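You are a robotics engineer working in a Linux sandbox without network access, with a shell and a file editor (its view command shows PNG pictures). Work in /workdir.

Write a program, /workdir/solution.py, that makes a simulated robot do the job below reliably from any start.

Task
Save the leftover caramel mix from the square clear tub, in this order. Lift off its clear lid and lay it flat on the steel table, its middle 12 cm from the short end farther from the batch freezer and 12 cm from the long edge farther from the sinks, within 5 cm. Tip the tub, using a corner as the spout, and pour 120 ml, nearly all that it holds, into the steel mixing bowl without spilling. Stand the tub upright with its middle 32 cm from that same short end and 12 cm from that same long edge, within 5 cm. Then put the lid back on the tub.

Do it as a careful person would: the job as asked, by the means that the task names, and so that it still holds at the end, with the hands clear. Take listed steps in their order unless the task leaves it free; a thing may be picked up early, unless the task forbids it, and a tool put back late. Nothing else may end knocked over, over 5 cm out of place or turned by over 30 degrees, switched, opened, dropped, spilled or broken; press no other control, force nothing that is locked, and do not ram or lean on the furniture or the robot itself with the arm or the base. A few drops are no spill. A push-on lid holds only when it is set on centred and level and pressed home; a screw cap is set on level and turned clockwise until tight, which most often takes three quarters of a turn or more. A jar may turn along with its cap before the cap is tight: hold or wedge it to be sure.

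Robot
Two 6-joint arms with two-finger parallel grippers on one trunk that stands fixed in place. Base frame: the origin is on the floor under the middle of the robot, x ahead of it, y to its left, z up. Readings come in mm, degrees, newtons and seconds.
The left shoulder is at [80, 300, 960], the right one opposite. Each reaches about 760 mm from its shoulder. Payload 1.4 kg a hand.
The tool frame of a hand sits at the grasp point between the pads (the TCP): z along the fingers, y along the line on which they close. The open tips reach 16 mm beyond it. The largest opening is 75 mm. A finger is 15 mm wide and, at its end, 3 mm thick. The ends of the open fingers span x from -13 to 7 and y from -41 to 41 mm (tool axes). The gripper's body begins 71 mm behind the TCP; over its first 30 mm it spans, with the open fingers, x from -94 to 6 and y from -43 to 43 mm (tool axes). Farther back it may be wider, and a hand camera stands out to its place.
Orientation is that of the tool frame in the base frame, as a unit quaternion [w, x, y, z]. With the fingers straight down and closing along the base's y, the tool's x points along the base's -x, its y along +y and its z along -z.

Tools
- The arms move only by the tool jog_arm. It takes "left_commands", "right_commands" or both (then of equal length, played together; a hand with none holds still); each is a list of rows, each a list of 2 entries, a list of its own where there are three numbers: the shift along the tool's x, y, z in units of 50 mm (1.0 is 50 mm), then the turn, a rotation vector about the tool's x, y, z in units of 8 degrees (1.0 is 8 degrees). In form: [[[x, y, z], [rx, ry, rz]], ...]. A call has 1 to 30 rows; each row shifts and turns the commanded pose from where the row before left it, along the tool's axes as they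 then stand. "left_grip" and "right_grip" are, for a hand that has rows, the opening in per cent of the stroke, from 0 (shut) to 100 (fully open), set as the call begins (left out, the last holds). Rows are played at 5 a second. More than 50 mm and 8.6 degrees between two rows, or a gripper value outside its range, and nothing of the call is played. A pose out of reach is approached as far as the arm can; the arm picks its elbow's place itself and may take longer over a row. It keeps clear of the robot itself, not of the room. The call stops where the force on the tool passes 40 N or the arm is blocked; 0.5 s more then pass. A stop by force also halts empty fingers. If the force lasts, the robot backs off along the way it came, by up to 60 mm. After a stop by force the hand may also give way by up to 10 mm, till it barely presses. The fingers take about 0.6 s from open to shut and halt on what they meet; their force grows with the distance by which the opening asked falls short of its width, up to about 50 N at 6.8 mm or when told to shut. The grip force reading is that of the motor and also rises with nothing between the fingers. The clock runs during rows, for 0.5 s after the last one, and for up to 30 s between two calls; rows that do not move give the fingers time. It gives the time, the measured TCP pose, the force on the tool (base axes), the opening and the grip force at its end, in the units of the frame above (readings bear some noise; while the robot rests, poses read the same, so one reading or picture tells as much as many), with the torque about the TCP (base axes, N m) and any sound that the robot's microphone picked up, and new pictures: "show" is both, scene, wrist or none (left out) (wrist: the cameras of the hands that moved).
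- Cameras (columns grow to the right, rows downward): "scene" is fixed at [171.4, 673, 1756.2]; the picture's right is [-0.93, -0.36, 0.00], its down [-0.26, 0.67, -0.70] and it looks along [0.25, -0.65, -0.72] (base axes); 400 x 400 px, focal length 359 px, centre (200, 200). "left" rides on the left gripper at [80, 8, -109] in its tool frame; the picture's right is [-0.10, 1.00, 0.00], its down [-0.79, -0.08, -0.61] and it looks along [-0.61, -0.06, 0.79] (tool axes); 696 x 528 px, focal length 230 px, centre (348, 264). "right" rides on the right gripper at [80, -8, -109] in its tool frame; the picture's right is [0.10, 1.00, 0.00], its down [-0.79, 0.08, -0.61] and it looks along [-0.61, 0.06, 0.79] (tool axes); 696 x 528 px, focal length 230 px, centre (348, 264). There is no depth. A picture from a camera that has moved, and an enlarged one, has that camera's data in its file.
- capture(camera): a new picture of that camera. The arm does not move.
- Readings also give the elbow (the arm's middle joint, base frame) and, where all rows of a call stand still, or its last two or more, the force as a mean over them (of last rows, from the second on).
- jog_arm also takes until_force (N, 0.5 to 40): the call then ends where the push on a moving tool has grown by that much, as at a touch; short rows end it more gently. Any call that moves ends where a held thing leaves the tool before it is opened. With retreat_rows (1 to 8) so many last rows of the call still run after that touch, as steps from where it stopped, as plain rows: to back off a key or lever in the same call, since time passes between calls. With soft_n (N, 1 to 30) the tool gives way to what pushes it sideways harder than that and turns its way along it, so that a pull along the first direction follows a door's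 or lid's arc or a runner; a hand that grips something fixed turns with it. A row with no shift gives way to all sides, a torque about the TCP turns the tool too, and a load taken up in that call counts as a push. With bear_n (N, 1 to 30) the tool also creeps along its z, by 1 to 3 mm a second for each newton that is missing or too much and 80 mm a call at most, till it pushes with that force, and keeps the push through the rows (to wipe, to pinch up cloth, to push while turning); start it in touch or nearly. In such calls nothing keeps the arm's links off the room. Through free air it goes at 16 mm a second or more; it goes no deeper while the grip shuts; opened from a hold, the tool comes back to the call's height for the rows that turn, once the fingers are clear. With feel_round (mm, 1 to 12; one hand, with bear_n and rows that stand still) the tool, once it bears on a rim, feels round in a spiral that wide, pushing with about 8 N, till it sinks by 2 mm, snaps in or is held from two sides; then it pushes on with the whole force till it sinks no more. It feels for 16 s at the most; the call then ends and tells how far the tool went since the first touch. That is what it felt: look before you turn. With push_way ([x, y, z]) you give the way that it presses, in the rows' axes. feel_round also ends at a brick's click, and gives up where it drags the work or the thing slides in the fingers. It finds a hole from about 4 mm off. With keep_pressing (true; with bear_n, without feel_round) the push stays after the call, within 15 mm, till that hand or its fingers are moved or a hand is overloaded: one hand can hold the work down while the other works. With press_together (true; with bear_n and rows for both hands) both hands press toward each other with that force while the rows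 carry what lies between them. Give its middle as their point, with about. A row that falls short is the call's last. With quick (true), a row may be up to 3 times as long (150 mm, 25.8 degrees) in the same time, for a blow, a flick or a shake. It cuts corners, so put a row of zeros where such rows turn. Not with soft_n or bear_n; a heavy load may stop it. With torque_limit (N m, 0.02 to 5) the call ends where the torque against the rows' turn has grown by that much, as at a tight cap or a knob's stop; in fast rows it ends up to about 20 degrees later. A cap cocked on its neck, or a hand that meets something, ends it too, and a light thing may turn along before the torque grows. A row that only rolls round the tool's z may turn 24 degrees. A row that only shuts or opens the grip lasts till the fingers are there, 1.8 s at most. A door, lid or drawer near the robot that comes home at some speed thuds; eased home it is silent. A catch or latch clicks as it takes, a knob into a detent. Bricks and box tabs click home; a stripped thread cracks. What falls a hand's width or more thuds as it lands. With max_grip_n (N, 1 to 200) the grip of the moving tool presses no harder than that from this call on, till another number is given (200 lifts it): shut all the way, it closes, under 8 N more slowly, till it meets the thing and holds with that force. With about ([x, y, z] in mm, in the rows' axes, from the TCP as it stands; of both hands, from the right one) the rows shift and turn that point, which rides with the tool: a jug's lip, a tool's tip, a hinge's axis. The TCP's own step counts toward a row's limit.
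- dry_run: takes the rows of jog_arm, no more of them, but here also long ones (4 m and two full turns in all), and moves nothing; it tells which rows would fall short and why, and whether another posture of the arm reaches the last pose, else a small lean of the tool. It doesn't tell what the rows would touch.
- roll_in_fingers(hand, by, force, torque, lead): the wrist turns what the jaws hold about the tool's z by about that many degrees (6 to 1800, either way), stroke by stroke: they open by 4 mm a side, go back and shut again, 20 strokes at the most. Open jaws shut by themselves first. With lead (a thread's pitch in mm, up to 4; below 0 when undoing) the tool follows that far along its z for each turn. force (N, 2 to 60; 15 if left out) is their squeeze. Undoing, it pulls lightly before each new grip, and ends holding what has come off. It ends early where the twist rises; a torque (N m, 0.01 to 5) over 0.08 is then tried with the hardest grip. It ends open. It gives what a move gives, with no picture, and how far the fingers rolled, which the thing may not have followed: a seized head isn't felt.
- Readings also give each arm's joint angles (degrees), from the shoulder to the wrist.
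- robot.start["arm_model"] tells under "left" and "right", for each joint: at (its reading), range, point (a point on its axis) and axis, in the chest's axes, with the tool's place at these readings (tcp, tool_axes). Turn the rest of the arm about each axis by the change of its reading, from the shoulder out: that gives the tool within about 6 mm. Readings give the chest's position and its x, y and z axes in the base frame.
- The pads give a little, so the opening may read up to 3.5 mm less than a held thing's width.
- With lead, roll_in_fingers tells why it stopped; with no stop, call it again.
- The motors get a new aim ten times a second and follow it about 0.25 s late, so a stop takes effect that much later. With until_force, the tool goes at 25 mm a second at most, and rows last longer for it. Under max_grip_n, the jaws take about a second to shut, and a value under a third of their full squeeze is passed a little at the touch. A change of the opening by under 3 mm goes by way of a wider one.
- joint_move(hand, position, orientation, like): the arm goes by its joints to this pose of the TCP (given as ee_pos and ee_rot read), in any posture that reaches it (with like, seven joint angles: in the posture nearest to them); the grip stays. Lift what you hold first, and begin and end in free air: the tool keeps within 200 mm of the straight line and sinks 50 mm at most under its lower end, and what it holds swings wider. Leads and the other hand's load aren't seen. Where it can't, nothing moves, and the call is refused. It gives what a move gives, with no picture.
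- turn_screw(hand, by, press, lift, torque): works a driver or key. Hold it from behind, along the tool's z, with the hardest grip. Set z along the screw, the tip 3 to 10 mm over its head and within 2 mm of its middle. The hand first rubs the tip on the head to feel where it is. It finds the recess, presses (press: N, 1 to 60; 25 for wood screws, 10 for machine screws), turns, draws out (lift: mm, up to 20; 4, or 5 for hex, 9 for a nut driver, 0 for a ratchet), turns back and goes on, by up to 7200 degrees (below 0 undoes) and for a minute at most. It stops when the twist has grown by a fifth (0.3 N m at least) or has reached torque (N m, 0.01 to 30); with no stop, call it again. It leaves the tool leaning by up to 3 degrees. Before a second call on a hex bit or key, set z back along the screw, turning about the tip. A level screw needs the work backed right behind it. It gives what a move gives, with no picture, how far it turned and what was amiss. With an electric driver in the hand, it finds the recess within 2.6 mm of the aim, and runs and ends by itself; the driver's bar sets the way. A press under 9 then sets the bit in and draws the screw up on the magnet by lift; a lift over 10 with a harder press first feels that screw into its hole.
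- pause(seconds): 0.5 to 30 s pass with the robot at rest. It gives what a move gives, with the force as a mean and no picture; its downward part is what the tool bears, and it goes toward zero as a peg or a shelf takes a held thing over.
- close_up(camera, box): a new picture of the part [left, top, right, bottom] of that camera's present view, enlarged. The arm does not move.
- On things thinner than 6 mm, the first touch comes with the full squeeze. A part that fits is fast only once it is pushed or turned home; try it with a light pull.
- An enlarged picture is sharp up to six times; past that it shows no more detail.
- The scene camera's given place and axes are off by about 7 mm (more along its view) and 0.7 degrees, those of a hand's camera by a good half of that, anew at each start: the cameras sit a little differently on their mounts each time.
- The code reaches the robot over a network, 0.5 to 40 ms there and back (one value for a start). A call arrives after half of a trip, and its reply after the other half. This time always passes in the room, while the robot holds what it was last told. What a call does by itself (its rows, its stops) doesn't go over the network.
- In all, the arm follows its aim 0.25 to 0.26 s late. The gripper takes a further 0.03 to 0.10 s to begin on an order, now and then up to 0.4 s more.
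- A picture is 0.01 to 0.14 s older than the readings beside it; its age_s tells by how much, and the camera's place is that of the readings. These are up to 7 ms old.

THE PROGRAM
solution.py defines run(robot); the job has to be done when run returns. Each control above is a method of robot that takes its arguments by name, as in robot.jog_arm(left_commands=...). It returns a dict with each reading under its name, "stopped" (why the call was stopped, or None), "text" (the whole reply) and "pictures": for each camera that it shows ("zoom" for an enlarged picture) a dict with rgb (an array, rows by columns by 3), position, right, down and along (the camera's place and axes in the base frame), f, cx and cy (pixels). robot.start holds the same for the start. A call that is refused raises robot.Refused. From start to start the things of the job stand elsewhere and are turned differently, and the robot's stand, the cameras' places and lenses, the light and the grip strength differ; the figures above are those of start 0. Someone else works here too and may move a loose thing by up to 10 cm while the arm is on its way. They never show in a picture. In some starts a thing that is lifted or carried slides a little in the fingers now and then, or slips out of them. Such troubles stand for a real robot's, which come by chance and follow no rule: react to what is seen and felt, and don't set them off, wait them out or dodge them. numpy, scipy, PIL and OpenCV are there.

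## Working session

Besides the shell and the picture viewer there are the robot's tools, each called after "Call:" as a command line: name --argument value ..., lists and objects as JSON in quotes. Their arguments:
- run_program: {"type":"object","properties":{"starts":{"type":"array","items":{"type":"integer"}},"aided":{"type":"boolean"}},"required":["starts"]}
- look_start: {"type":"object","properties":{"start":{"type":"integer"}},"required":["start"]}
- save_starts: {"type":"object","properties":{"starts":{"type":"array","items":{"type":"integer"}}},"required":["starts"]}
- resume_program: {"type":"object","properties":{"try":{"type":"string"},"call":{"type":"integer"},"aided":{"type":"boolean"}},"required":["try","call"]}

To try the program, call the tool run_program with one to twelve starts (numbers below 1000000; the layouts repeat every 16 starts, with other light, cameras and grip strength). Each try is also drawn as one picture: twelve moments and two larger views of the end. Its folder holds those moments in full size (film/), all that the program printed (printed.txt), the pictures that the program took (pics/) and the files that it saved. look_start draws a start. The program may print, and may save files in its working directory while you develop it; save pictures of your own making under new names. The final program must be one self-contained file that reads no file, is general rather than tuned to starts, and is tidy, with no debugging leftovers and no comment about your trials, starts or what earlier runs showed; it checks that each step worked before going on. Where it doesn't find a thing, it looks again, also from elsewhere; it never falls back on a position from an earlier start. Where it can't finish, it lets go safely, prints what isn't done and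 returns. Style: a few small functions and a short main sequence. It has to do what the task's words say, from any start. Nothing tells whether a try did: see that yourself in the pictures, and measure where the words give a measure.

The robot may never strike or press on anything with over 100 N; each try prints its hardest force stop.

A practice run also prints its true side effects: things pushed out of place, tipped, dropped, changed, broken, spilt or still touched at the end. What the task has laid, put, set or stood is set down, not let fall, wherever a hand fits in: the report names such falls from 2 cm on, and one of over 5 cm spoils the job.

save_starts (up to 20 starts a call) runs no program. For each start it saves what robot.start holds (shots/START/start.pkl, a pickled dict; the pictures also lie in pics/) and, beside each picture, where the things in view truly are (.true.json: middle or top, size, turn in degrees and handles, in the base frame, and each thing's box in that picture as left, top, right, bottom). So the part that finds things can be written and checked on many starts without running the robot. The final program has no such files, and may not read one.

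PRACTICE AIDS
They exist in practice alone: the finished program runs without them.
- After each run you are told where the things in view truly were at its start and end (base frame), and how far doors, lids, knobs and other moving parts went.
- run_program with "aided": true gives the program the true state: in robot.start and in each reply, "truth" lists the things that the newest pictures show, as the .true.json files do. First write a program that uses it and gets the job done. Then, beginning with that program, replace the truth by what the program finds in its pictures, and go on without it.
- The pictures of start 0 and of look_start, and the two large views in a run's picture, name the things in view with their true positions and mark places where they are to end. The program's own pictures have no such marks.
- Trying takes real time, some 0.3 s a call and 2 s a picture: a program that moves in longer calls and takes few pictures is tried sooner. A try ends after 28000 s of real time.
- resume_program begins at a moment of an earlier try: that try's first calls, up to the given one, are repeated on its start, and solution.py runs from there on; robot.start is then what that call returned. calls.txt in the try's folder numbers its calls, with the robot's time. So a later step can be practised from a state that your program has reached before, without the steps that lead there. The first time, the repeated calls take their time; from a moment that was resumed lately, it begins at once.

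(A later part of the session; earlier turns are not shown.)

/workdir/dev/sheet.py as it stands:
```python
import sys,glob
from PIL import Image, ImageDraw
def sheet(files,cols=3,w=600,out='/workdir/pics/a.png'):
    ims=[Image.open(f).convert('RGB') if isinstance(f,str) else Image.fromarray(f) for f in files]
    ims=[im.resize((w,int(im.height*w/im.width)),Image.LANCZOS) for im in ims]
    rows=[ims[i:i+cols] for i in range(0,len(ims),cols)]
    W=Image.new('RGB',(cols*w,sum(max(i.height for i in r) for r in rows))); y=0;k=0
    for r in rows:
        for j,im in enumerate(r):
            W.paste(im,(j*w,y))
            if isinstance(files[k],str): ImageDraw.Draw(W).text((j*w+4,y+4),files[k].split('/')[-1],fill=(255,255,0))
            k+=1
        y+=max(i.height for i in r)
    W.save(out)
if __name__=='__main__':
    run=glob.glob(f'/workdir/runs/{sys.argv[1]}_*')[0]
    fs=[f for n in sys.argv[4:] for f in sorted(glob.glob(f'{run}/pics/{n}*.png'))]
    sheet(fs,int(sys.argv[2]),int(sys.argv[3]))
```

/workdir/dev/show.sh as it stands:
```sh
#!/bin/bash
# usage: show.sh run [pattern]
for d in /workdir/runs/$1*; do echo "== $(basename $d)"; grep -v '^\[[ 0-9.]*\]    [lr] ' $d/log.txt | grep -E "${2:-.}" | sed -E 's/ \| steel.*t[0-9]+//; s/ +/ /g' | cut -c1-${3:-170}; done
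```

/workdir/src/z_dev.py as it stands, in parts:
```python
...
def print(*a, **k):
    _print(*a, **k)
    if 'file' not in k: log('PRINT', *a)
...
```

Call:
run_program --starts '[4,8,2,5]' --aided true

```text
start 4: the program ran to its end; ended at 227 s after 172 calls; force stops 0; side effects: none; picture: runs/020_start4/film.png
truly, at the start (base frame, mm): pan lid middle [589.0, -56.0, 996.0], turned -10.0 degrees; prep table front edge top [604.0, -135.0, 890.0], turned -90.0 degrees; clear tub middle [589.0, -56.0, 940.0], turned -10.0 degrees; steel mixing bowl middle [586.0, -355.0, 952.0], turned 5.0 degrees; ice cream scoop middle [775.0, 260.0, 903.0], turned -86.0 degrees
truly, at the end (base frame, mm): pan lid middle [597.0, 111.0, 996.0], turned -18.0 degrees; prep table front edge top [604.0, -135.0, 890.0], turned -90.0 degrees; clear tub middle [597.0, 112.0, 940.0], turned -18.0 degrees; steel mixing bowl middle [586.0, -355.0, 952.0], turned 5.0 degrees
truly, parts that move: kitchen scale tare button slides from 0 (shut) to 2 (open) mm: -0 at the start, -0 to -0 on the way, -0 at the end
Trouble: the left hand lost what it held
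Done.

start 8: the program ran to its end; ended at 185 s after 137 calls; force stops 0; side effects: none; picture: runs/020_start8/film.png
truly, at the start (base frame, mm): pan lid middle [614.0, 4.0, 996.0], turned 91.0 degrees; prep table front edge top [604.0, -135.0, 890.0], turned -90.0 degrees; clear tub middle [614.0, 4.0, 940.0], turned 91.0 degrees; steel mixing bowl middle [595.0, -320.0, 952.0], turned -87.0 degrees; ice cream scoop middle [775.0, 260.0, 903.0], turned -86.0 degrees
truly, at the end (base frame, mm): pan lid middle [609.0, 112.0, 996.0], turned 160.0 degrees; prep table front edge top [604.0, -135.0, 890.0], turned -90.0 degrees; clear tub middle [608.0, 112.0, 940.0], turned 160.0 degrees; steel mixing bowl middle [595.0, -320.0, 952.0], turned -87.0 degrees
truly, parts that move: kitchen scale tare button slides from 0 (shut) to 2 (open) mm: -0 at the start, -0 to -0 on the way, -0 at the end
Done.

start 2: the program ran to its end; ended at 263 s after 203 calls; force stops 0; side effects: none; picture: runs/020_start2/film.png
truly, at the start (base frame, mm): pan lid middle [509.0, -10.0, 996.0], turned -178.0 degrees; prep table front edge top [504.0, -135.0, 890.0], turned -90.0 degrees; clear tub middle [509.0, -10.0, 940.0], turned -178.0 degrees; steel mixing bowl middle [530.0, -240.0, 952.0], turned -90.0 degrees; ice cream scoop middle [675.0, 260.0, 903.0], turned -86.0 degrees
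truly, at the end (base frame, mm): pan lid middle [496.0, 87.0, 996.0], turned 158.0 degrees; prep table front edge top [504.0, -135.0, 890.0], turned -90.0 degrees; clear tub middle [495.0, 86.0, 940.0], turned 158.0 degrees; steel mixing bowl middle [530.0, -240.0, 952.0], turned -90.0 degrees
truly, parts that move: kitchen scale tare button slides from 0 (shut) to 2 (open) mm: -0 at the start, -0 to -0 on the way, -0 at the end
Done.

start 5: the program ran to its end; ended at 200 s after 156 calls; force stops 0; side effects: none; picture: runs/020_start5/film.png
truly, at the start (base frame, mm): pan lid middle [558.0, 53.0, 996.0], turned 4.0 degrees; prep table front edge top [454.0, -135.0, 890.0], turned -90.0 degrees; clear tub middle [558.0, 53.0, 940.0], turned 4.0 degrees; steel mixing bowl middle [439.0, -251.0, 952.0], turned -7.0 degrees; ice cream scoop middle [625.0, 260.0, 903.0], turned -86.0 degrees
truly, at the end (base frame, mm): pan lid middle [450.0, 72.0, 996.0], turned -21.0 degrees; prep table front edge top [454.0, -135.0, 890.0], turned -90.0 degrees; clear tub middle [450.0, 73.0, 940.0], turned -21.0 degrees; steel mixing bowl middle [439.0, -251.0, 952.0], turned -7.0 degrees
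truly, parts that move: kitchen scale tare button slides from 0 (shut) to 2 (open) mm: -0 at the start, -0 to -0 on the way, -0 at the end
Done.
```

```bash
cd /workdir; dev/show.sh 020 'POOL|OFFSET|watch|PUT|TRUE (seat|let_go)|PRINT' 200; head -c 1500 runs/020_start4/printed.txt
```

```text
== 020_start2
[ 34 42.0] PUT [515.9 293.3 885.9] 0 (49, np.float64(3.6533407205513155))
[ 44 53.0] TRUE let_go pan l [496, 302, 899] y180 t0 | clear [508, -10, 940] y-178 t0 tcp [523.9 293.9 908.8]
[ 52 64.7] FIT 8 watch.spot FULL_TUB 0.66 [536.8 -14.2 880.1] h2 err [28.8 -4.2 -9.9] yaw 0.4
[ 57 70.2] OFFSET 11 0.0 pan l [496, 302, 899] y180 t0 | clear [508, -10, 940] y-178 t0
[ 69 87.4] TRUE let_go pan l [496, 302, 899] y180 t0 | clear [505, 11, 940] y-179 t0 tcp [540.8 72.4 961.8]
[ 75 95.7] FIT 15 watch.spot FULL_TUB 0.66 [533. 17.1 879.7] h6 err [ 28. -2.9 -10.3] yaw 0.6
[ 80 101.2] OFFSET 18 1.5 pan l [496, 302, 899] y180 t0 | clear [505, 20, 940] y-175 t0
[ 92 118.2] TRUE let_go pan l [496, 302, 899] y180 t0 | clear [498, 34, 940] y170 t0 tcp [545.6 87.4 962.1]
[ 98 126.2] FIT 22 watch.spot FULL_TUB 0.67 [525. 30.4 881.1] h-10 err [27. -3.6 -8.9] yaw 0.1
[103 131.6] OFFSET 25 0.0 pan l [496, 302, 899] y180 t0 | clear [498, 34, 940] y170 t0
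[112 142.5] OFFSET 28 10.9 pan l [496, 302, 899] y180 t0 | clear [499, 37, 940] y170 t0
[129 172.8] POOL 8.3 pan l [496, 302, 899] y180 t0 | clear [484, -132, 1143] y170 t46 {'foot_top_z': [1022.0, 1264.0]}
[138 184.0] TRUE let_go pan l [496, 302, 899] y180 t0 | clear [498, 110, 940] y159 t0 tcp [493.3 50. 988.4]
[149 200.2] FIT 33 watch.spot RIM 0.59 [505.1 89.1 888.4] h-22 err [11.1 1.1 -1.6] yaw -0.2
[163 216.5] PUT [517.5 80.1 981.1] -23 (45, np.float64(7.6736036292664815))
[170 223.1] OFFSET 36 6.4 pan l [502, 88, 1002] y158 t2 | clear [494, 88, 940] y158 t0
[172 224.9] TRUE seat_lid pan l [502, 87, 999] y157 t1 | clear [494, 88, 940] y158 t0 tcp [ 526.6 76.3 1009.8]
[174 229.8] TRUE seat_lid pan l [496, 87, 996] y158 t0 | clear [495, 86, 940] y158 t0 tcp [ 529. 74.7 1007.2]
[176 231.4] TRUE let_go pan l [496, 87, 996] y158 t0 | clear [495, 86, 940] y158 t0 tcp [ 529. 74.5 1007.1]
[201 258.1] OFFSET 53 4.2 pan l [496, 87, 996] y158 t0 | clear [495, 86, 940] y158 t0
[203 262.5] PRINT Done.
== 020_start4
[ 34 41.3] PUT [608. 295.6 895. ] 0 (55, np.float64(4.698300554852662))
[ 37 46.9] PRINT Trouble: the left hand lost what it held
[ 39 48.4] TRUE let_go pan l [592, 297, 899] y0 t0 | clear [589, -56, 940] y-10 t0 tcp [615.9 293.9 963.8]
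[ 69 87.6] PUT [608. 295.6 895. ] 0 (45, np.float64(3.0665670168157044))
[ 76 94.8] TRUE let_go pan l [595, 300, 899] y0 t0 | clear [589, -56, 940] y-10 t0 tcp [610.9 295.4 935. ]
[ 84 107.3] FIT 19 watch.spot FULL_TUB 0.63 [608.6 -54.9 885.6] h-10 err [19.6 1.1 -4.4] yaw 0.2
[ 89 113.5] OFFSET 22 13.8 pan l [595, 300, 899] y0 t0 | clear [589, -56, 940] y-10 t0
[ 98 124.0] OFFSET 25 18.3 pan l [595, 300, 899] y0 t0 | clear [590, -55, 942] y-10 t2
[115 154.5] POOL 7.7 pan l [595, 300, 899] y0 t0 | clear [567, -240, 1138] y-26 t46 {'foot_top_z': [1017.0, 1259.0]}
[125 167.6] TRUE let_go pan l [595, 300, 899] y0 t0 | clear [594, 108, 940] y-18 t0 tcp [ 577.5 35.3 1000.8]
[136 183.8] FIT 30 watch.spot RIM 0.60 [573.9 97.3 896.5] h70 err [-20.1 -11.7 6.5] yaw 87.7
[150 200.2] PUT [609.7 107.2 988.5] -19 (45, np.float64(5.0010265824349736))
[159 208.7] OFFSET 33 10.8 pan l [600, 107, 996] y-19 t0 | clear [598, 107, 940] y-19 t0
[161 210.6] TRUE seat_lid pan l [599, 108, 996] y-19 t0 | clear [598, 107, 940] y-19 t0 tcp [ 616.6 104.6 1011.7]
[163 215.6] TRUE seat_lid pan l [598, 111, 996] y-18 t0 | clear [597, 112, 940] y-18 t0 tcp [ 623.8 105.3 1011.8]
[165 217.1] TRUE let_go pan l [598, 111, 996] y-18 t0 | clear [597, 112, 940] y-18 t0 tcp [ 623.7 105.3 1011.6]
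[170 222.3] OFFSET 35 4.7 pan l [597, 111, 996] y-18 t0 | clear [597, 112, 940] y-18 t0
[172 227.1] PRINT Done.
== 020_start5
[ 32 39.7] PUT [459.1 300.6 889.4] 0 (47, np.float64(2.5625006939288815))
[ 42 50.8] TRUE let_go pan l [452, 295, 899] y0 t0 | clear [558, 53, 940] y4 t0 tcp [466.3 299.6 912. ]
[ 50 62.0] FIT 8 watch.spot FULL_TUB 0.54 [577. 57.3 885.2] h4 err [19. 4.3 -4.8] yaw -0.2
[ 55 67.5] OFFSET 11 2.1 pan l [452, 295, 899] y0 t0 | clear [558, 53, 940] y4 t0
[ 64 77.8] OFFSET 14 16.2 pan l [452, 295, 899] y0 t0 | clear [558, 51, 941] y4 t1
[ 81 109.1] POOL 8.3 pan l [452, 295, 899] y0 t0 | clear [395, -140, 1142] y-15 t47 {'foot_top_z': [1021.0, 1263.0]}
[ 90 120.5] TRUE let_go pan l [452, 295, 899] y0 t0 | clear [447, 103, 940] y-19 t0 tcp [442.3 50.3 990.2]
[101 136.2] FIT 19 watch.spot RIM 0.60 [452.6 76.5 889.3] h-22 err [ 8.6 -1.5 -0.7] yaw -0.7
[115 152.7] PUT [461.7 76.8 983.1] -21 (45, np.float64(4.684759348080109))
[123 160.0] OFFSET 22 3.4 pan l [452, 73, 999] y-21 t0 | clear [444, 78, 940] y-21 t0
[125 162.7] TRUE seat_lid pan l [452, 72, 999] y-21 t1 | clear [444, 78, 940] y-21 t0 tcp [ 471.5 72.7 1010.7]
[127 167.7] TRUE seat_lid pan l [450, 72, 996] y-21 t0 | clear [450, 73, 940] y-21 t0 tcp [ 472.1 74. 1007.7]
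[129 169.2] TRUE let_go pan l [450, 72, 996] y-21 t0 | clear [450, 73, 940] y-21 t0 tcp [ 471.9 73.8 1007.8]
[154 195.9] OFFSET 39 3.0 pan l [450, 72, 996] y-21 t0 | clear [450, 73, 940] y-21 t0
[156 200.2] PRINT Done.
== 020_start8
[ 34 42.4] PUT [608.1 293.6 892.8] 0 (55, np.float64(3.742062512285267))
[ 42 51.7] TRUE let_go pan l [606, 294, 899] y-180 t0 | clear [619, -4, 940] y131 t0 tcp [614.3 293.4 921.8]
[ 50 63.2] FIT 8 watch.spot FULL_TUB 0.55 [637.8 -4.1 888.2] h-48 err [18.8 -0.1 -1.8] yaw 1.2
[ 55 69.3] OFFSET 11 6.4 pan l [606, 294, 899] y-180 t0 | clear [619, -4, 940] y131 t0
[ 64 81.1] OFFSET 14 3.0 pan l [606, 294, 899] y-180 t0 | clear [621, -2, 941] y132 t1
[ 81 113.0] POOL 7.9 pan l [606, 294, 899] y-180 t0 | clear [560, -203, 1145] y164 t47 {'foot_top_z': [1023.0, 1266.0]}
[ 90 125.1] TRUE let_go pan l [606, 294, 899] y-180 t0 | clear [605, 110, 940] y158 t0 tcp [590.6 42.9 997.1]
[101 141.5] FIT 19 watch.spot RIM 0.52 [619.7 111.8 888.7] h-18 err [12.7 -1.2 -1.3] yaw 1.7
[116 158.8] PUT [624.4 109.8 988.3] -20 (49, np.float64(6.779207963263723))
[124 166.5] OFFSET 22 1.5 pan l [612, 109, 1000] y160 t1 | clear [608, 113, 940] y160 t0
[126 168.5] TRUE seat_lid pan l [612, 110, 999] y160 t1 | clear [608, 113, 940] y160 t0 tcp [ 635. 106.3 1013.1]
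[128 173.5] TRUE seat_lid pan l [608, 111, 996] y160 t0 | clear [608, 112, 940] y160 t0 tcp [ 636.5 107.7 1010. ]
[130 175.1] TRUE let_go pan l [609, 112, 996] y160 t0 | clear [608, 112, 940] y160 t0 tcp [ 636.7 106.9 1010. ]
[135 180.2] OFFSET 24 0.0 pan l [609, 112, 996] y160 t0 | clear [608, 112, 940] y160 t0
[137 185.3] PRINT Done.
Trouble: the left hand lost what it held
Done.
```

View /workdir/runs/020_start5/film.png

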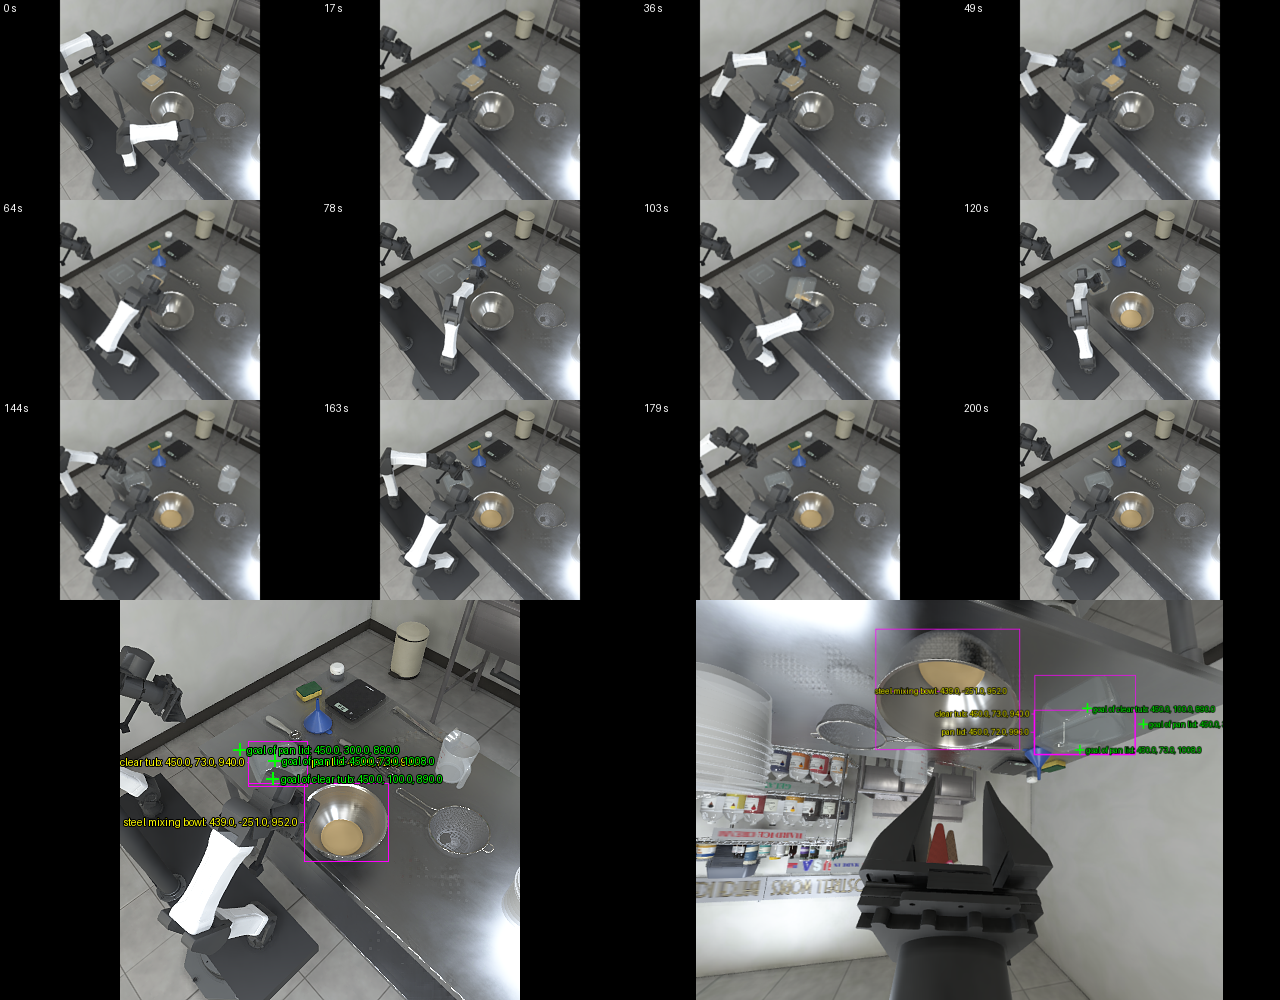

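```bash
cd /workdir; f(){ sed -E 's/ \| steel.*t[0-9]+//; s/ +/ /g' | cut -c1-170; }; awk -F'[][ ]+' '$2>=84 && $2<=94' runs/020_start5/log.txt | f; echo; awk -F'[][ ]+' '$2>=131 && $2<=156' runs/020_start5/log.txt | grep FIT | f; echo;  awk -F'[][ ]+' '$2>=26 && $2<=80' runs/020_start4/log.txt | f
```

```text
[ 84 115.1] r stand_tub lower [ 437.3 44.9 1028.8] err [ 1.3 3.7 -10.5] rot [-1.1 0.9 0.1] gap 15.2 room 42
[ 85 116.3] r stand_tub lower [ 437.3 44.9 1010.8] err [ 0.7 0.3 -0.2] rot [-0.2 0.1 0. ] gap 15.2 room 42
[ 86 117.2] r stand_tub lower [437.3 44.9 996.8] err [0.1 0.9 2.9] rot [ 0.3 -0.2 0.1] gap 15.2 room 42
[ 87 118.2] r stand_tub lower [437.3 44.9 984.8] err [-0.5 -0.5 3.3] rot [ 0.3 -0.3 0.1] gap 15.2 room 42
[ 88 119.0] r stand_tub lower [437.3 44.9 976.8] err [-0.1 0.3 7.1] rot [ 0.7 -0.6 0. ] gap 15.2 room 42
[ 89 120.5] r stand_tub let_go [437.3 44.9 976.8] err [ 4.9 5.4 13.4] rot [ 3. -2.3 -0.4] gap 42.0 room 42
[ 90 120.5] TRUE let_go pan l [452, 295, 899] y0 t0 | clear [447, 103, 940] y-19 t0 tcp [442.3 50.3 990.2]
[ 91 122.4] r stand_tub let_go [ 433.2 25.2 1041.2] err [ 3. 0.4 -2. ] rot [ 1. -0.2 -0.8] gap 42.0 room 43
[ 92 123.2] r stand_tub let_go [ 433.2 25.2 1070. ] err [ 3.2 -0.7 8.3] rot [ 1.8 -1.4 -0.7] gap 42.0 room 43
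[ 93 126.7] r attempt place_tub [ 263. -261.9 1189.2] err [-2.6 -0.3 2.1] rot [-0.2 -0.3 -0.5] gap 42.0 room 6
[ 94 128.8] l find_tub find [ 358.8 142.2 1167.3] err [ 0.7 4.5 -1.7] rot [0.9 0.5 0.7] gap 42.1 room 6

[133 174.2] FIT 23 find.spot LID 0.49 hd 0.19 [463. 72.3 985.8] h-21 err [13. 0.3 -1.2] yaw -0.0
[134 174.2] FIT 24 find.spot LID 0.42 hd 0.16 [461.7 73. 987.3] h-21 err [11.7 1. 0.3] yaw -0.0
[135 174.2] FIT 25 find.spot LID 0.50 hd 0.21 [462.9 72.2 985.9] h-21 err [12.9 0.2 -1.1] yaw -0.0
[137 178.5] FIT 26 find.spot LID 0.49 hd 0.20 [463.3 72.2 986.1] h-21 err [13.3 0.2 -0.9] yaw -0.0
[138 178.5] FIT 27 find.spot LID 0.42 hd 0.13 [462.6 72.6 986.9] h-21 err [12.6 0.6 -0.1] yaw -0.3
[139 178.5] FIT 28 find.spot LID 0.47 hd 0.19 [463. 72.2 986.2] h-21 err [13. 0.2 -0.8] yaw -0.1
[141 183.2] FIT 29 find.spot LID 0.16 hd 0.39 [456.9 115.6 888.3] h-16 err [ 6.9 43.6 -98.7] yaw 4.8
[142 183.2] FIT 30 find.spot LID 0.42 hd 0.13 [447.5 54.1 890.8] h-21 err [ -2.5 -17.9 -96.2] yaw 0.4
[143 183.2] FIT 31 find.spot LID 0.34 hd 0.45 [444.7 56.1 888.1] h69 err [ -5.3 -15.9 -98.9] yaw 90.0
[145 187.2] FIT 32 find.spot LID 0.18 hd 0.04 [428.4 250.5 894.9] h-1 err [-21.6 178.5 -92.1] yaw 20.2
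[146 187.2] FIT 33 find.spot LID 0.48 hd 0.08 [462.7 66.3 883. ] h68 err [ 12.7 -5.7 -104. ] yaw 88.9
[147 187.2] FIT 34 find.spot LID 0.35 hd -0.00 [457.3 69.8 888.3] h68 err [ 7.3 -2.2 -98.7] yaw 89.3
[149 191.9] FIT 35 find.spot LID 0.26 hd 0.46 [439. -6.6 874.6] h73 err [ -11. -78.6 -112.4] yaw -85.6
[150 191.9] FIT 36 find.spot LID 0.31 hd 0.32 [ 426.6 -155.6 877.1] h8 err [ -23.4 -227.6 -109.9] yaw 28.9
[151 191.9] FIT 37 find.spot LID 0.24 hd 0.35 [ 435.8 -178.2 881.7] h2 err [ -14.2 -250.2 -105.3] yaw 23.1
[153 195.9] FIT 38 find.spot LID 0.61 hd 0.26 [463.4 75.3 987.5] h-21 err [13.4 3.3 0.5] yaw 0.5

[ 26 34.0] l take_lid lower [ 599.1 -58.1 1032.9] err [ 0.1 -0.9 -9.8] rot [0.4 0.4 0.1] gap 70.1 room 11
[ 27 34.9] l take_lid lower [ 599.1 -58.1 1020.9] err [ 1.4 -2.1 1.7] rot [-0. 0. 0.1] gap 70.1 room 16
[ 28 35.6] l take_lid lower [ 599.1 -58.1 1012.9] err [ 2.7 -2.6 0.7] rot [-0.6 -0.8 -0.1] gap 70.1 room 18
[ 29 36.3] l take_lid lower [ 599.1 -58.1 1008.9] err [ 2.8 -2.3 4.1] rot [-0.9 -1.1 -0.2] gap 70.1 room 20
[ 30 37.0] l take_lid lower [ 599.1 -58.1 1004.9] err [ 4.1 -3.2 7.5] rot [-1.2 -1.7 -0.2] gap 70.1 room 21
[ 31 38.8] l take_lid grasp [ 599.1 -58.1 1004.9] err [ 4.3 -2.4 7.6] rot [-1.2 -1.7 0. ] gap 17.2 room 21
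[ 32 38.8] TRUE grasp pan l [590, -57, 996] y-10 t0 | clear [589, -56, 940] y-10 t0 tcp [ 603.4 -60.5 1012.5]
[ 33 40.3] l lid_to_table take_lid [ 599.1 -58.1 1029.9] err [-1.6 2.5 -2. ] rot [ 0.4 0.3 -0.2] gap 17.2 room 12
[ 34 41.3] l lid_to_table take_lid [ 589.1 -58.1 1053. ] err [ 3.8 2.3 -14.3] rot [ 0.9 0.8 -0.4] gap 17.2 room 8
[ 34 41.3] PUT [608. 295.6 895. ] 0 (55, np.float64(4.698300554852662))
[ 35 44.2] l put_lid put_lid [ 612.7 295.6 1053. ] err [-0. -1.2 1. ] rot [-0.2 -0.1 0.6] gap 17.2 room 43
[ 36 45.7] l put_lid lower [612.7 295.6 971. ] err [ 2.9 -1.4 13.9] rot [-0.1 -0.8 0.2] gap 17.2 room 60
[ 37 46.9] l put_lid lower [615.8 293.9 964.4] err [0. 0. 0.] rot [0. 0. 0.] gap 0.0 room 63
[ 37 46.9] PRINT Trouble: the left hand lost what it held
[ 38 48.4] l withdraw let_go [615.8 293.9 964.4] err [ 0.1 0. -0.6] rot [ 0.1 0.1 -0.2] gap 41.9 room 63
[ 39 48.4] TRUE let_go pan l [592, 297, 899] y0 t0 | clear [589, -56, 940] y-10 t0 tcp [615.9 293.9 963.8]
[ 40 50.5] l withdraw let_go [ 615.9 293.8 1028.8] err [ 1. 0.5 -17.4] rot [-0. 1.5 0. ] gap 41.9 room 51
[ 41 51.5] l withdraw let_go [ 615.9 293.8 1070. ] err [ 1. 0.3 -9. ] rot [ 0.1 0.8 -0.1] gap 41.9 room 41
[ 42 55.5] l withdraw withdraw [ 271.5 258.9 1195.7] err [-1.8 1.4 4.3] rot [-0.2 -0.8 0. ] gap 41.9 room 6
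[ 43 56.9] r withdraw withdraw [ 248.4 -277.3 1178.7] err [-0.2 -1. -0.5] rot [-0.2 0.1 -0.4] gap 75.0 room 6
[ 44 59.8] l find_lid find [ 469. 23.6 1160.1] err [-4.3 0.9 4.7] rot [-0.3 -0.2 0.4] gap 41.9 room 15
[ 45 59.8] FIT 6 find.spot LID 0.46 hd -0.07 [604.9 -59. 989.5] h-10 err [ 12.9 -356. 99.5] yaw -10.1
[ 46 59.8] FIT 7 find.spot LID 0.36 hd -0.04 [604.5 -59.9 987.9] h-11 err [ 12.5 -356.9 97.9] yaw -10.7
[ 47 59.8] FIT 8 find.spot LID 0.46 hd -0.06 [604.7 -58.7 989.5] h-10 err [ 12.7 -355.7 99.5] yaw -10.1
[ 48 63.9] l find_lid find [ 469. 23.6 1160.1] err [-0.2 -1. -0.7] rot [ 0.3 -0. 0.1] gap 41.9 room 15
[ 49 63.9] FIT 9 find.spot LID 0.46 hd -0.07 [605. -58.1 989.3] h-10 err [ 13. -355.1 99.3] yaw -9.9
[ 50 63.9] FIT 10 find.spot LID 0.37 hd -0.05 [603.7 -57.9 991.5] h-9 err [ 11.7 -354.9 101.5] yaw -9.1
[ 51 63.9] FIT 11 find.spot LID 0.47 hd -0.06 [604.9 -58.2 989.4] h-10 err [ 12.9 -355.2 99.4] yaw -9.9
[ 52 69.1] l find_lid find [ 498.7 142.1 1098.3] err [ 1.5 -1.7 3.1] rot [-0.5 -0.9 -0.5] gap 41.9 room 15
[ 53 69.1] FIT 12 find.spot LID 0.32 hd 0.56 [542. -12.9 882.3] h70 err [ -50. -309.9 -7.7] yaw 69.8
[ 54 69.1] FIT 13 find.spot LID 0.55 hd 0.77 [605.7 296.1 891.3] h0 err [13.7 -0.9 1.3] yaw 0.2
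[ 55 69.1] FIT 14 find.spot LID 0.54 hd 0.77 [607.4 296.2 891.3] h-0 err [15.4 -0.8 1.3] yaw -0.3
[ 56 74.3] l lid_to_table take_lid [542.4 296.5 991.3] err [ 0.3 2.6 -3.6] rot [-0.3 1.1 0.5] gap 69.9 room 58
[ 57 74.3] FIT 15 take_lid.confirm LID 0.58 hd 0.62 [606.1 296.1 889.5] h0 err [14.1 -0.9 -0.5] yaw 0.5
[ 57 74.3] FIT 16 take_lid.confirm LID 0.58 hd 0.62 [606.1 296.1 889.5] h0 err [14.1 -0.9 -0.5] yaw 0.4
[ 58 76.3] l take_lid lower [606.1 296.1 965.5] err [-4.8 -0.7 0.1] rot [-0.1 0.5 -0.5] gap 69.9 room 47
[ 59 77.4] l take_lid lower [606.1 296.1 947.5] err [ 3.1 -0.3 6.3] rot [-0. -0.7 -0.1] gap 69.9 room 51
[ 60 78.3] l take_lid lower [606.1 296.1 933.5] err [ 0.5 -0.8 1.4] rot [-0.1 -0.4 -0.1] gap 69.9 room 53
[ 61 79.3] l take_lid lower [606.1 296.1 921.5] err [-0. -0.5 -0.5] rot [ 0. -0.1 -0. ] gap 69.9 room 55
[ 62 80.0] l take_lid lower [606.1 296.1 913.5] err [-0.2 -0.5 -0.2] rot [-0. 0. -0.2] gap 69.9 room 56
[ 63 80.8] l take_lid lower [606.1 296.1 909.5] err [ 0.4 -0.6 2.7] rot [ 0. -0.1 -0. ] gap 69.9 room 57
[ 64 81.5] l take_lid lower [606.1 296.1 905.5] err [ 2.5 -0.2 6.4] rot [ 0.1 -0.8 -0. ] gap 69.9 room 57
[ 65 83.2] l take_lid grasp [606.1 296.1 905.5] err [ 3.1 -0.1 6.6] rot [ 0. -0.9 0.1] gap 17.0 room 57
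[ 66 83.2] TRUE grasp pan l [594, 301, 899] y1 t0 | clear [589, -56, 940] y-10 t0 tcp [609.1 296. 912.1]
[ 67 84.5] l lid_to_table take_lid [606.1 296.1 930.5] err [ -3.1 -0.3 -14.7] rot [0.1 1.5 0.1] gap 17.0 room 54
[ 68 85.3] l lid_to_table take_lid [606.1 296.1 930.5] err [ -3.3 1. -12. ] rot [-0. 1.6 0.1] gap 17.0 room 54
[ 69 87.6] l lid_to_table take_lid [ 606.1 296.1 1053. ] err [-3.9 0.9 17.3] rot [ 0.1 -2. 0.1] gap 17.0 room 23
[ 69 87.6] PUT [608. 295.6 895. ] 0 (45, np.float64(3.0665670168157044))
[ 70 88.3] l put_lid put_lid [ 611.1 295.6 1053. ] err [-0.3 1.2 0.5] rot [-0.1 -0.1 0.1] gap 17.0 room 21
[ 71 89.9] l put_lid lower [611.1 295.6 971. ] err [ 2.5 -0.4 -6.1] rot [-0.1 1.2 0.2] gap 17.0 room 44
[ 72 91.0] l put_lid lower [611.1 295.6 953. ] err [-0.7 -0.3 -5.5] rot [-0.1 0.6 0.2] gap 17.0 room 48
[ 73 91.9] l put_lid lower [611.1 295.6 939. ] err [ 0.3 -0.9 1.8] rot [-0.1 -0.4 0.1] gap 17.0 room 50
[ 74 92.9] l put_lid lower [611.1 295.6 927. ] err [1.4 0.6 9. ] rot [-0.1 -0.8 -0. ] gap 17.0 room 52
[ 75 94.8] l lid_to_table let_go [611.1 295.6 927. ] err [-0.2 -0.1 8. ] rot [-0. -0.4 0. ] gap 42.0 room 52
[ 76 94.8] TRUE let_go pan l [595, 300, 899] y0 t0 | clear [589, -56, 940] y-10 t0 tcp [610.9 295.4 935. ]
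[ 77 97.0] l lid_to_table let_go [ 610.9 295.4 1000. ] err [ 4. -0.1 -10.1] rot [ 0.1 -0.4 -0.5] gap 42.0 room 39
[ 78 98.1] l lid_to_table let_go [ 610.9 295.4 1070. ] err [ 0.3 0.3 11. ] rot [ 0.1 -1.6 -0.5] gap 42.0 room 14
[ 79 99.6] l find_lid find [ 498.1 288.9 1099.5] err [ 5.3 -0.3 -6. ] rot [ 0. 0.2 -0.2] gap 42.0 room 18
[ 80 99.6] FIT 17 find.spot LID 0.72 hd 0.78 [608.7 299.1 888.6] h0 err [13.7 -0.9 -1.4] yaw 0.1
```

```bash
cd /workdir; sed -n '88,94p' runs/020_start5/calls.txt | cut -c1-420; awk -F'[][ ]+' '$2>=136 && $2<=142' runs/020_start2/log.txt | sed -E 's/ \| steel.*t[0-9]+//; s/ +/ /g' | cut -c1-170;  awk -F'[][ ]+' '$2>=88 && $2<=94' runs/020_start8/log.txt | sed -E 's/ \| steel.*t[0-9]+//; s/ +/ /g' | cut -c1-170
```

```text
88 119.0 s jog_arm
89 120.5 s jog_arm
90 120.5 s capture
91 122.4 s jog_arm
92 123.2 s jog_arm
93 126.7 s jog_arm
94 128.8 s jog_arm
[136 182.5] r stand_tub lower [487.1 44. 974.6] err [-0.8 -0.8 5.2] rot [ 0.1 -0.5 0. ] gap 15.1 room 46
[137 184.0] r stand_tub let_go [487.1 44. 974.6] err [ 6.2 6. 13.8] rot [ 2.8 -2.8 -0.3] gap 42.4 room 46
[138 184.0] TRUE let_go pan l [496, 302, 899] y180 t0 | clear [498, 110, 940] y159 t0 tcp [493.3 50. 988.4]
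[139 186.0] r stand_tub let_go [ 484.4 24.9 1039.4] err [2.3 3. 3.2] rot [ 1.6 -0.8 -0.3] gap 42.3 room 47
[140 186.9] r stand_tub let_go [ 484.4 24.9 1070. ] err [1.4 2.1 7.1] rot [ 1.6 -1.2 -0.3] gap 42.3 room 46
[141 190.7] r attempt place_tub [ 262.1 -266.4 1188.1] err [-4.3 -2.8 3.5] rot [-0.4 -0.6 -0.4] gap 42.3 room 6
[142 192.8] l find_tub find [ 398.6 139.9 1152.5] err [-2.9 5.2 -4.6] rot [ 0.3 1.2 -0.3] gap 42.2 room 14
[ 88 123.5] r stand_tub lower [585.4 38. 980.1] err [1.6 1.4 5.7] rot [ 0.5 -0.7 -0. ] gap 16.0 room 36
[ 89 125.1] r stand_tub let_go [585.4 38. 980.1] err [ 5.2 4.9 17. ] rot [ 2.7 -2.7 -0.1] gap 41.9 room 36
[ 90 125.1] TRUE let_go pan l [606, 294, 899] y-180 t0 | clear [605, 110, 940] y158 t0 tcp [590.6 42.9 997.1]
[ 91 127.0] r stand_tub let_go [ 581.2 16.1 1045.4] err [ 4.2 3.2 21.3] rot [ 2.8 -2.9 -1. ] gap 41.9 room 37
[ 92 127.8] r stand_tub let_go [ 581.2 16.1 1070. ] err [ 1.2 -0.4 13.7] rot [ 1.6 -2. -0.4] gap 41.9 room 30
[ 93 131.5] r attempt place_tub [ 256.5 -271. 1184. ] err [-0.5 1.1 5.5] rot [ 0.3 -0.8 0.1] gap 41.9 room 6
[ 94 134.2] l find_tub find [ 473.1 137.7 1148. ] err [-5.4 4.4 -3.1] rot [0.2 1.5 0.6] gap 42.4 room 23
```

```bash
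cd /workdir; cat > solution.py <<'E'
import numpy as np
from scipy.spatial.transform import Rotation
def run(robot):
    r=robot.start; w,x,y,z=r['right_ee_rot']; R=Rotation.from_quat([x,y,z,w]).as_matrix()
    d=R.T@np.array([-9,-25,51.])/7/50
    for k in range(8):
        r=robot.jog_arm(right_commands=[[d.tolist(),[0,0,0]]],show='both')
        t=[t for t in r['truth'] if t['name']=='clear tub'][0]
        print(r['right_ee_pos'],r['right_finger_gap'],r['right_contact_force'],t['centre'],t['yaw'],t['tilt'])
E
```

```text
(no output)
```

Call:
resume_program --try "020_start5" --call 89 --aided true

```text
start 5: the program ran to its end; ended at 126 s after 8 calls; force stops 0; side effects: none; picture: runs/021_start5/film.png
truly, at the start (base frame, mm): pan lid middle [558.0, 53.0, 996.0], turned 4.0 degrees; prep table front edge top [454.0, -135.0, 890.0], turned -90.0 degrees; clear tub middle [558.0, 53.0, 940.0], turned 4.0 degrees; steel mixing bowl middle [439.0, -251.0, 952.0], turned -7.0 degrees; ice cream scoop middle [625.0, 260.0, 903.0], turned -86.0 degrees
truly, at the end (base frame, mm): pan lid middle [452.0, 295.0, 899.0], turned 0.0 degrees; prep table front edge top [454.0, -135.0, 890.0], turned -90.0 degrees; clear tub middle [443.0, 77.0, 940.0], turned -17.0 degrees; steel mixing bowl middle [439.0, -251.0, 952.0], turned -7.0 degrees; ice cream scoop middle [625.0, 260.0, 903.0], turned -86.0 degrees; whisk middle [750.0, -80.0, 917.0], turned -87.0 degrees; funnel middle [750.0, 180.0, 952.0], turned -90.0 degrees
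[441.0, 44.8, 990.4] 42.4 [1.9, 3.3, -3.1] [447.0, 102.0, 940.0] -19.0 0
[438.8, 41.1, 997.7] 42.4 [-1.1, -0.3, -3.8] [446.0, 96.0, 944.0] -20.0 3
[437.4, 36.6, 1002.4] 42.4 [0.0, 1.2, -3.7] [444.0, 90.0, 946.0] -21.0 5
[435.9, 33.8, 1010.1] 42.4 [1.3, 2.1, -4.3] [443.0, 84.0, 949.0] -22.0 9
[433.7, 29.9, 1018.5] 42.4 [1.7, 5.0, -1.6] [441.0, 78.0, 952.0] -23.0 12
[433.2, 24.6, 1026.7] 42.4 [-0.2, -1.1, -3.5] [443.0, 78.0, 951.0] -22.0 11
[432.2, 20.1, 1034.5] 42.4 [-1.0, 0.0, -3.5] [443.0, 79.0, 950.0] -22.0 11
[431.9, 18.2, 1049.1] 42.4 [-0.6, 0.4, -3.3] [443.0, 77.0, 940.0] -17.0 0
```

```bash
cd /workdir; ls runs/021_start5/pics | grep png | tr '\n' ' '; cd dev; python - <<'E'
from sheet import sheet
import glob, numpy as np
from PIL import Image
f=sorted(glob.glob('/workdir/runs/021_start5/pics/*right.png')); s=sorted(glob.glob('/workdir/runs/021_start5/pics/*scene.png'))
print(f)
ims=[np.array(Image.open(x).convert('RGB'))[:400,130:630] for x in (f[-8],f[-6],f[-4])]+[np.array(Image.open(x).convert('RGB'))[120:240,90:240] for x in (s[-8],s[-6],s[-4])]
sheet(ims,3,560)
E
```

```text
110_right.png 110_scene.png 111_right.png 111_scene.png 112_right.png 112_scene.png 113_right.png 113_scene.png 114_right.png 114_scene.png 115_right.png 115_scene.png 116_right.png 116_scene.png 117_right.png 117_scene.png ['/workdir/runs/021_start5/pics/110_right.png', '/workdir/runs/021_start5/pics/111_right.png', '/workdir/runs/021_start5/pics/112_right.png', '/workdir/runs/021_start5/pics/113_right.png', '/workdir/runs/021_start5/pics/114_right.png', '/workdir/runs/021_start5/pics/115_right.png', '/workdir/runs/021_start5/pics/116_right.png', '/workdir/runs/021_start5/pics/117_right.png']
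```

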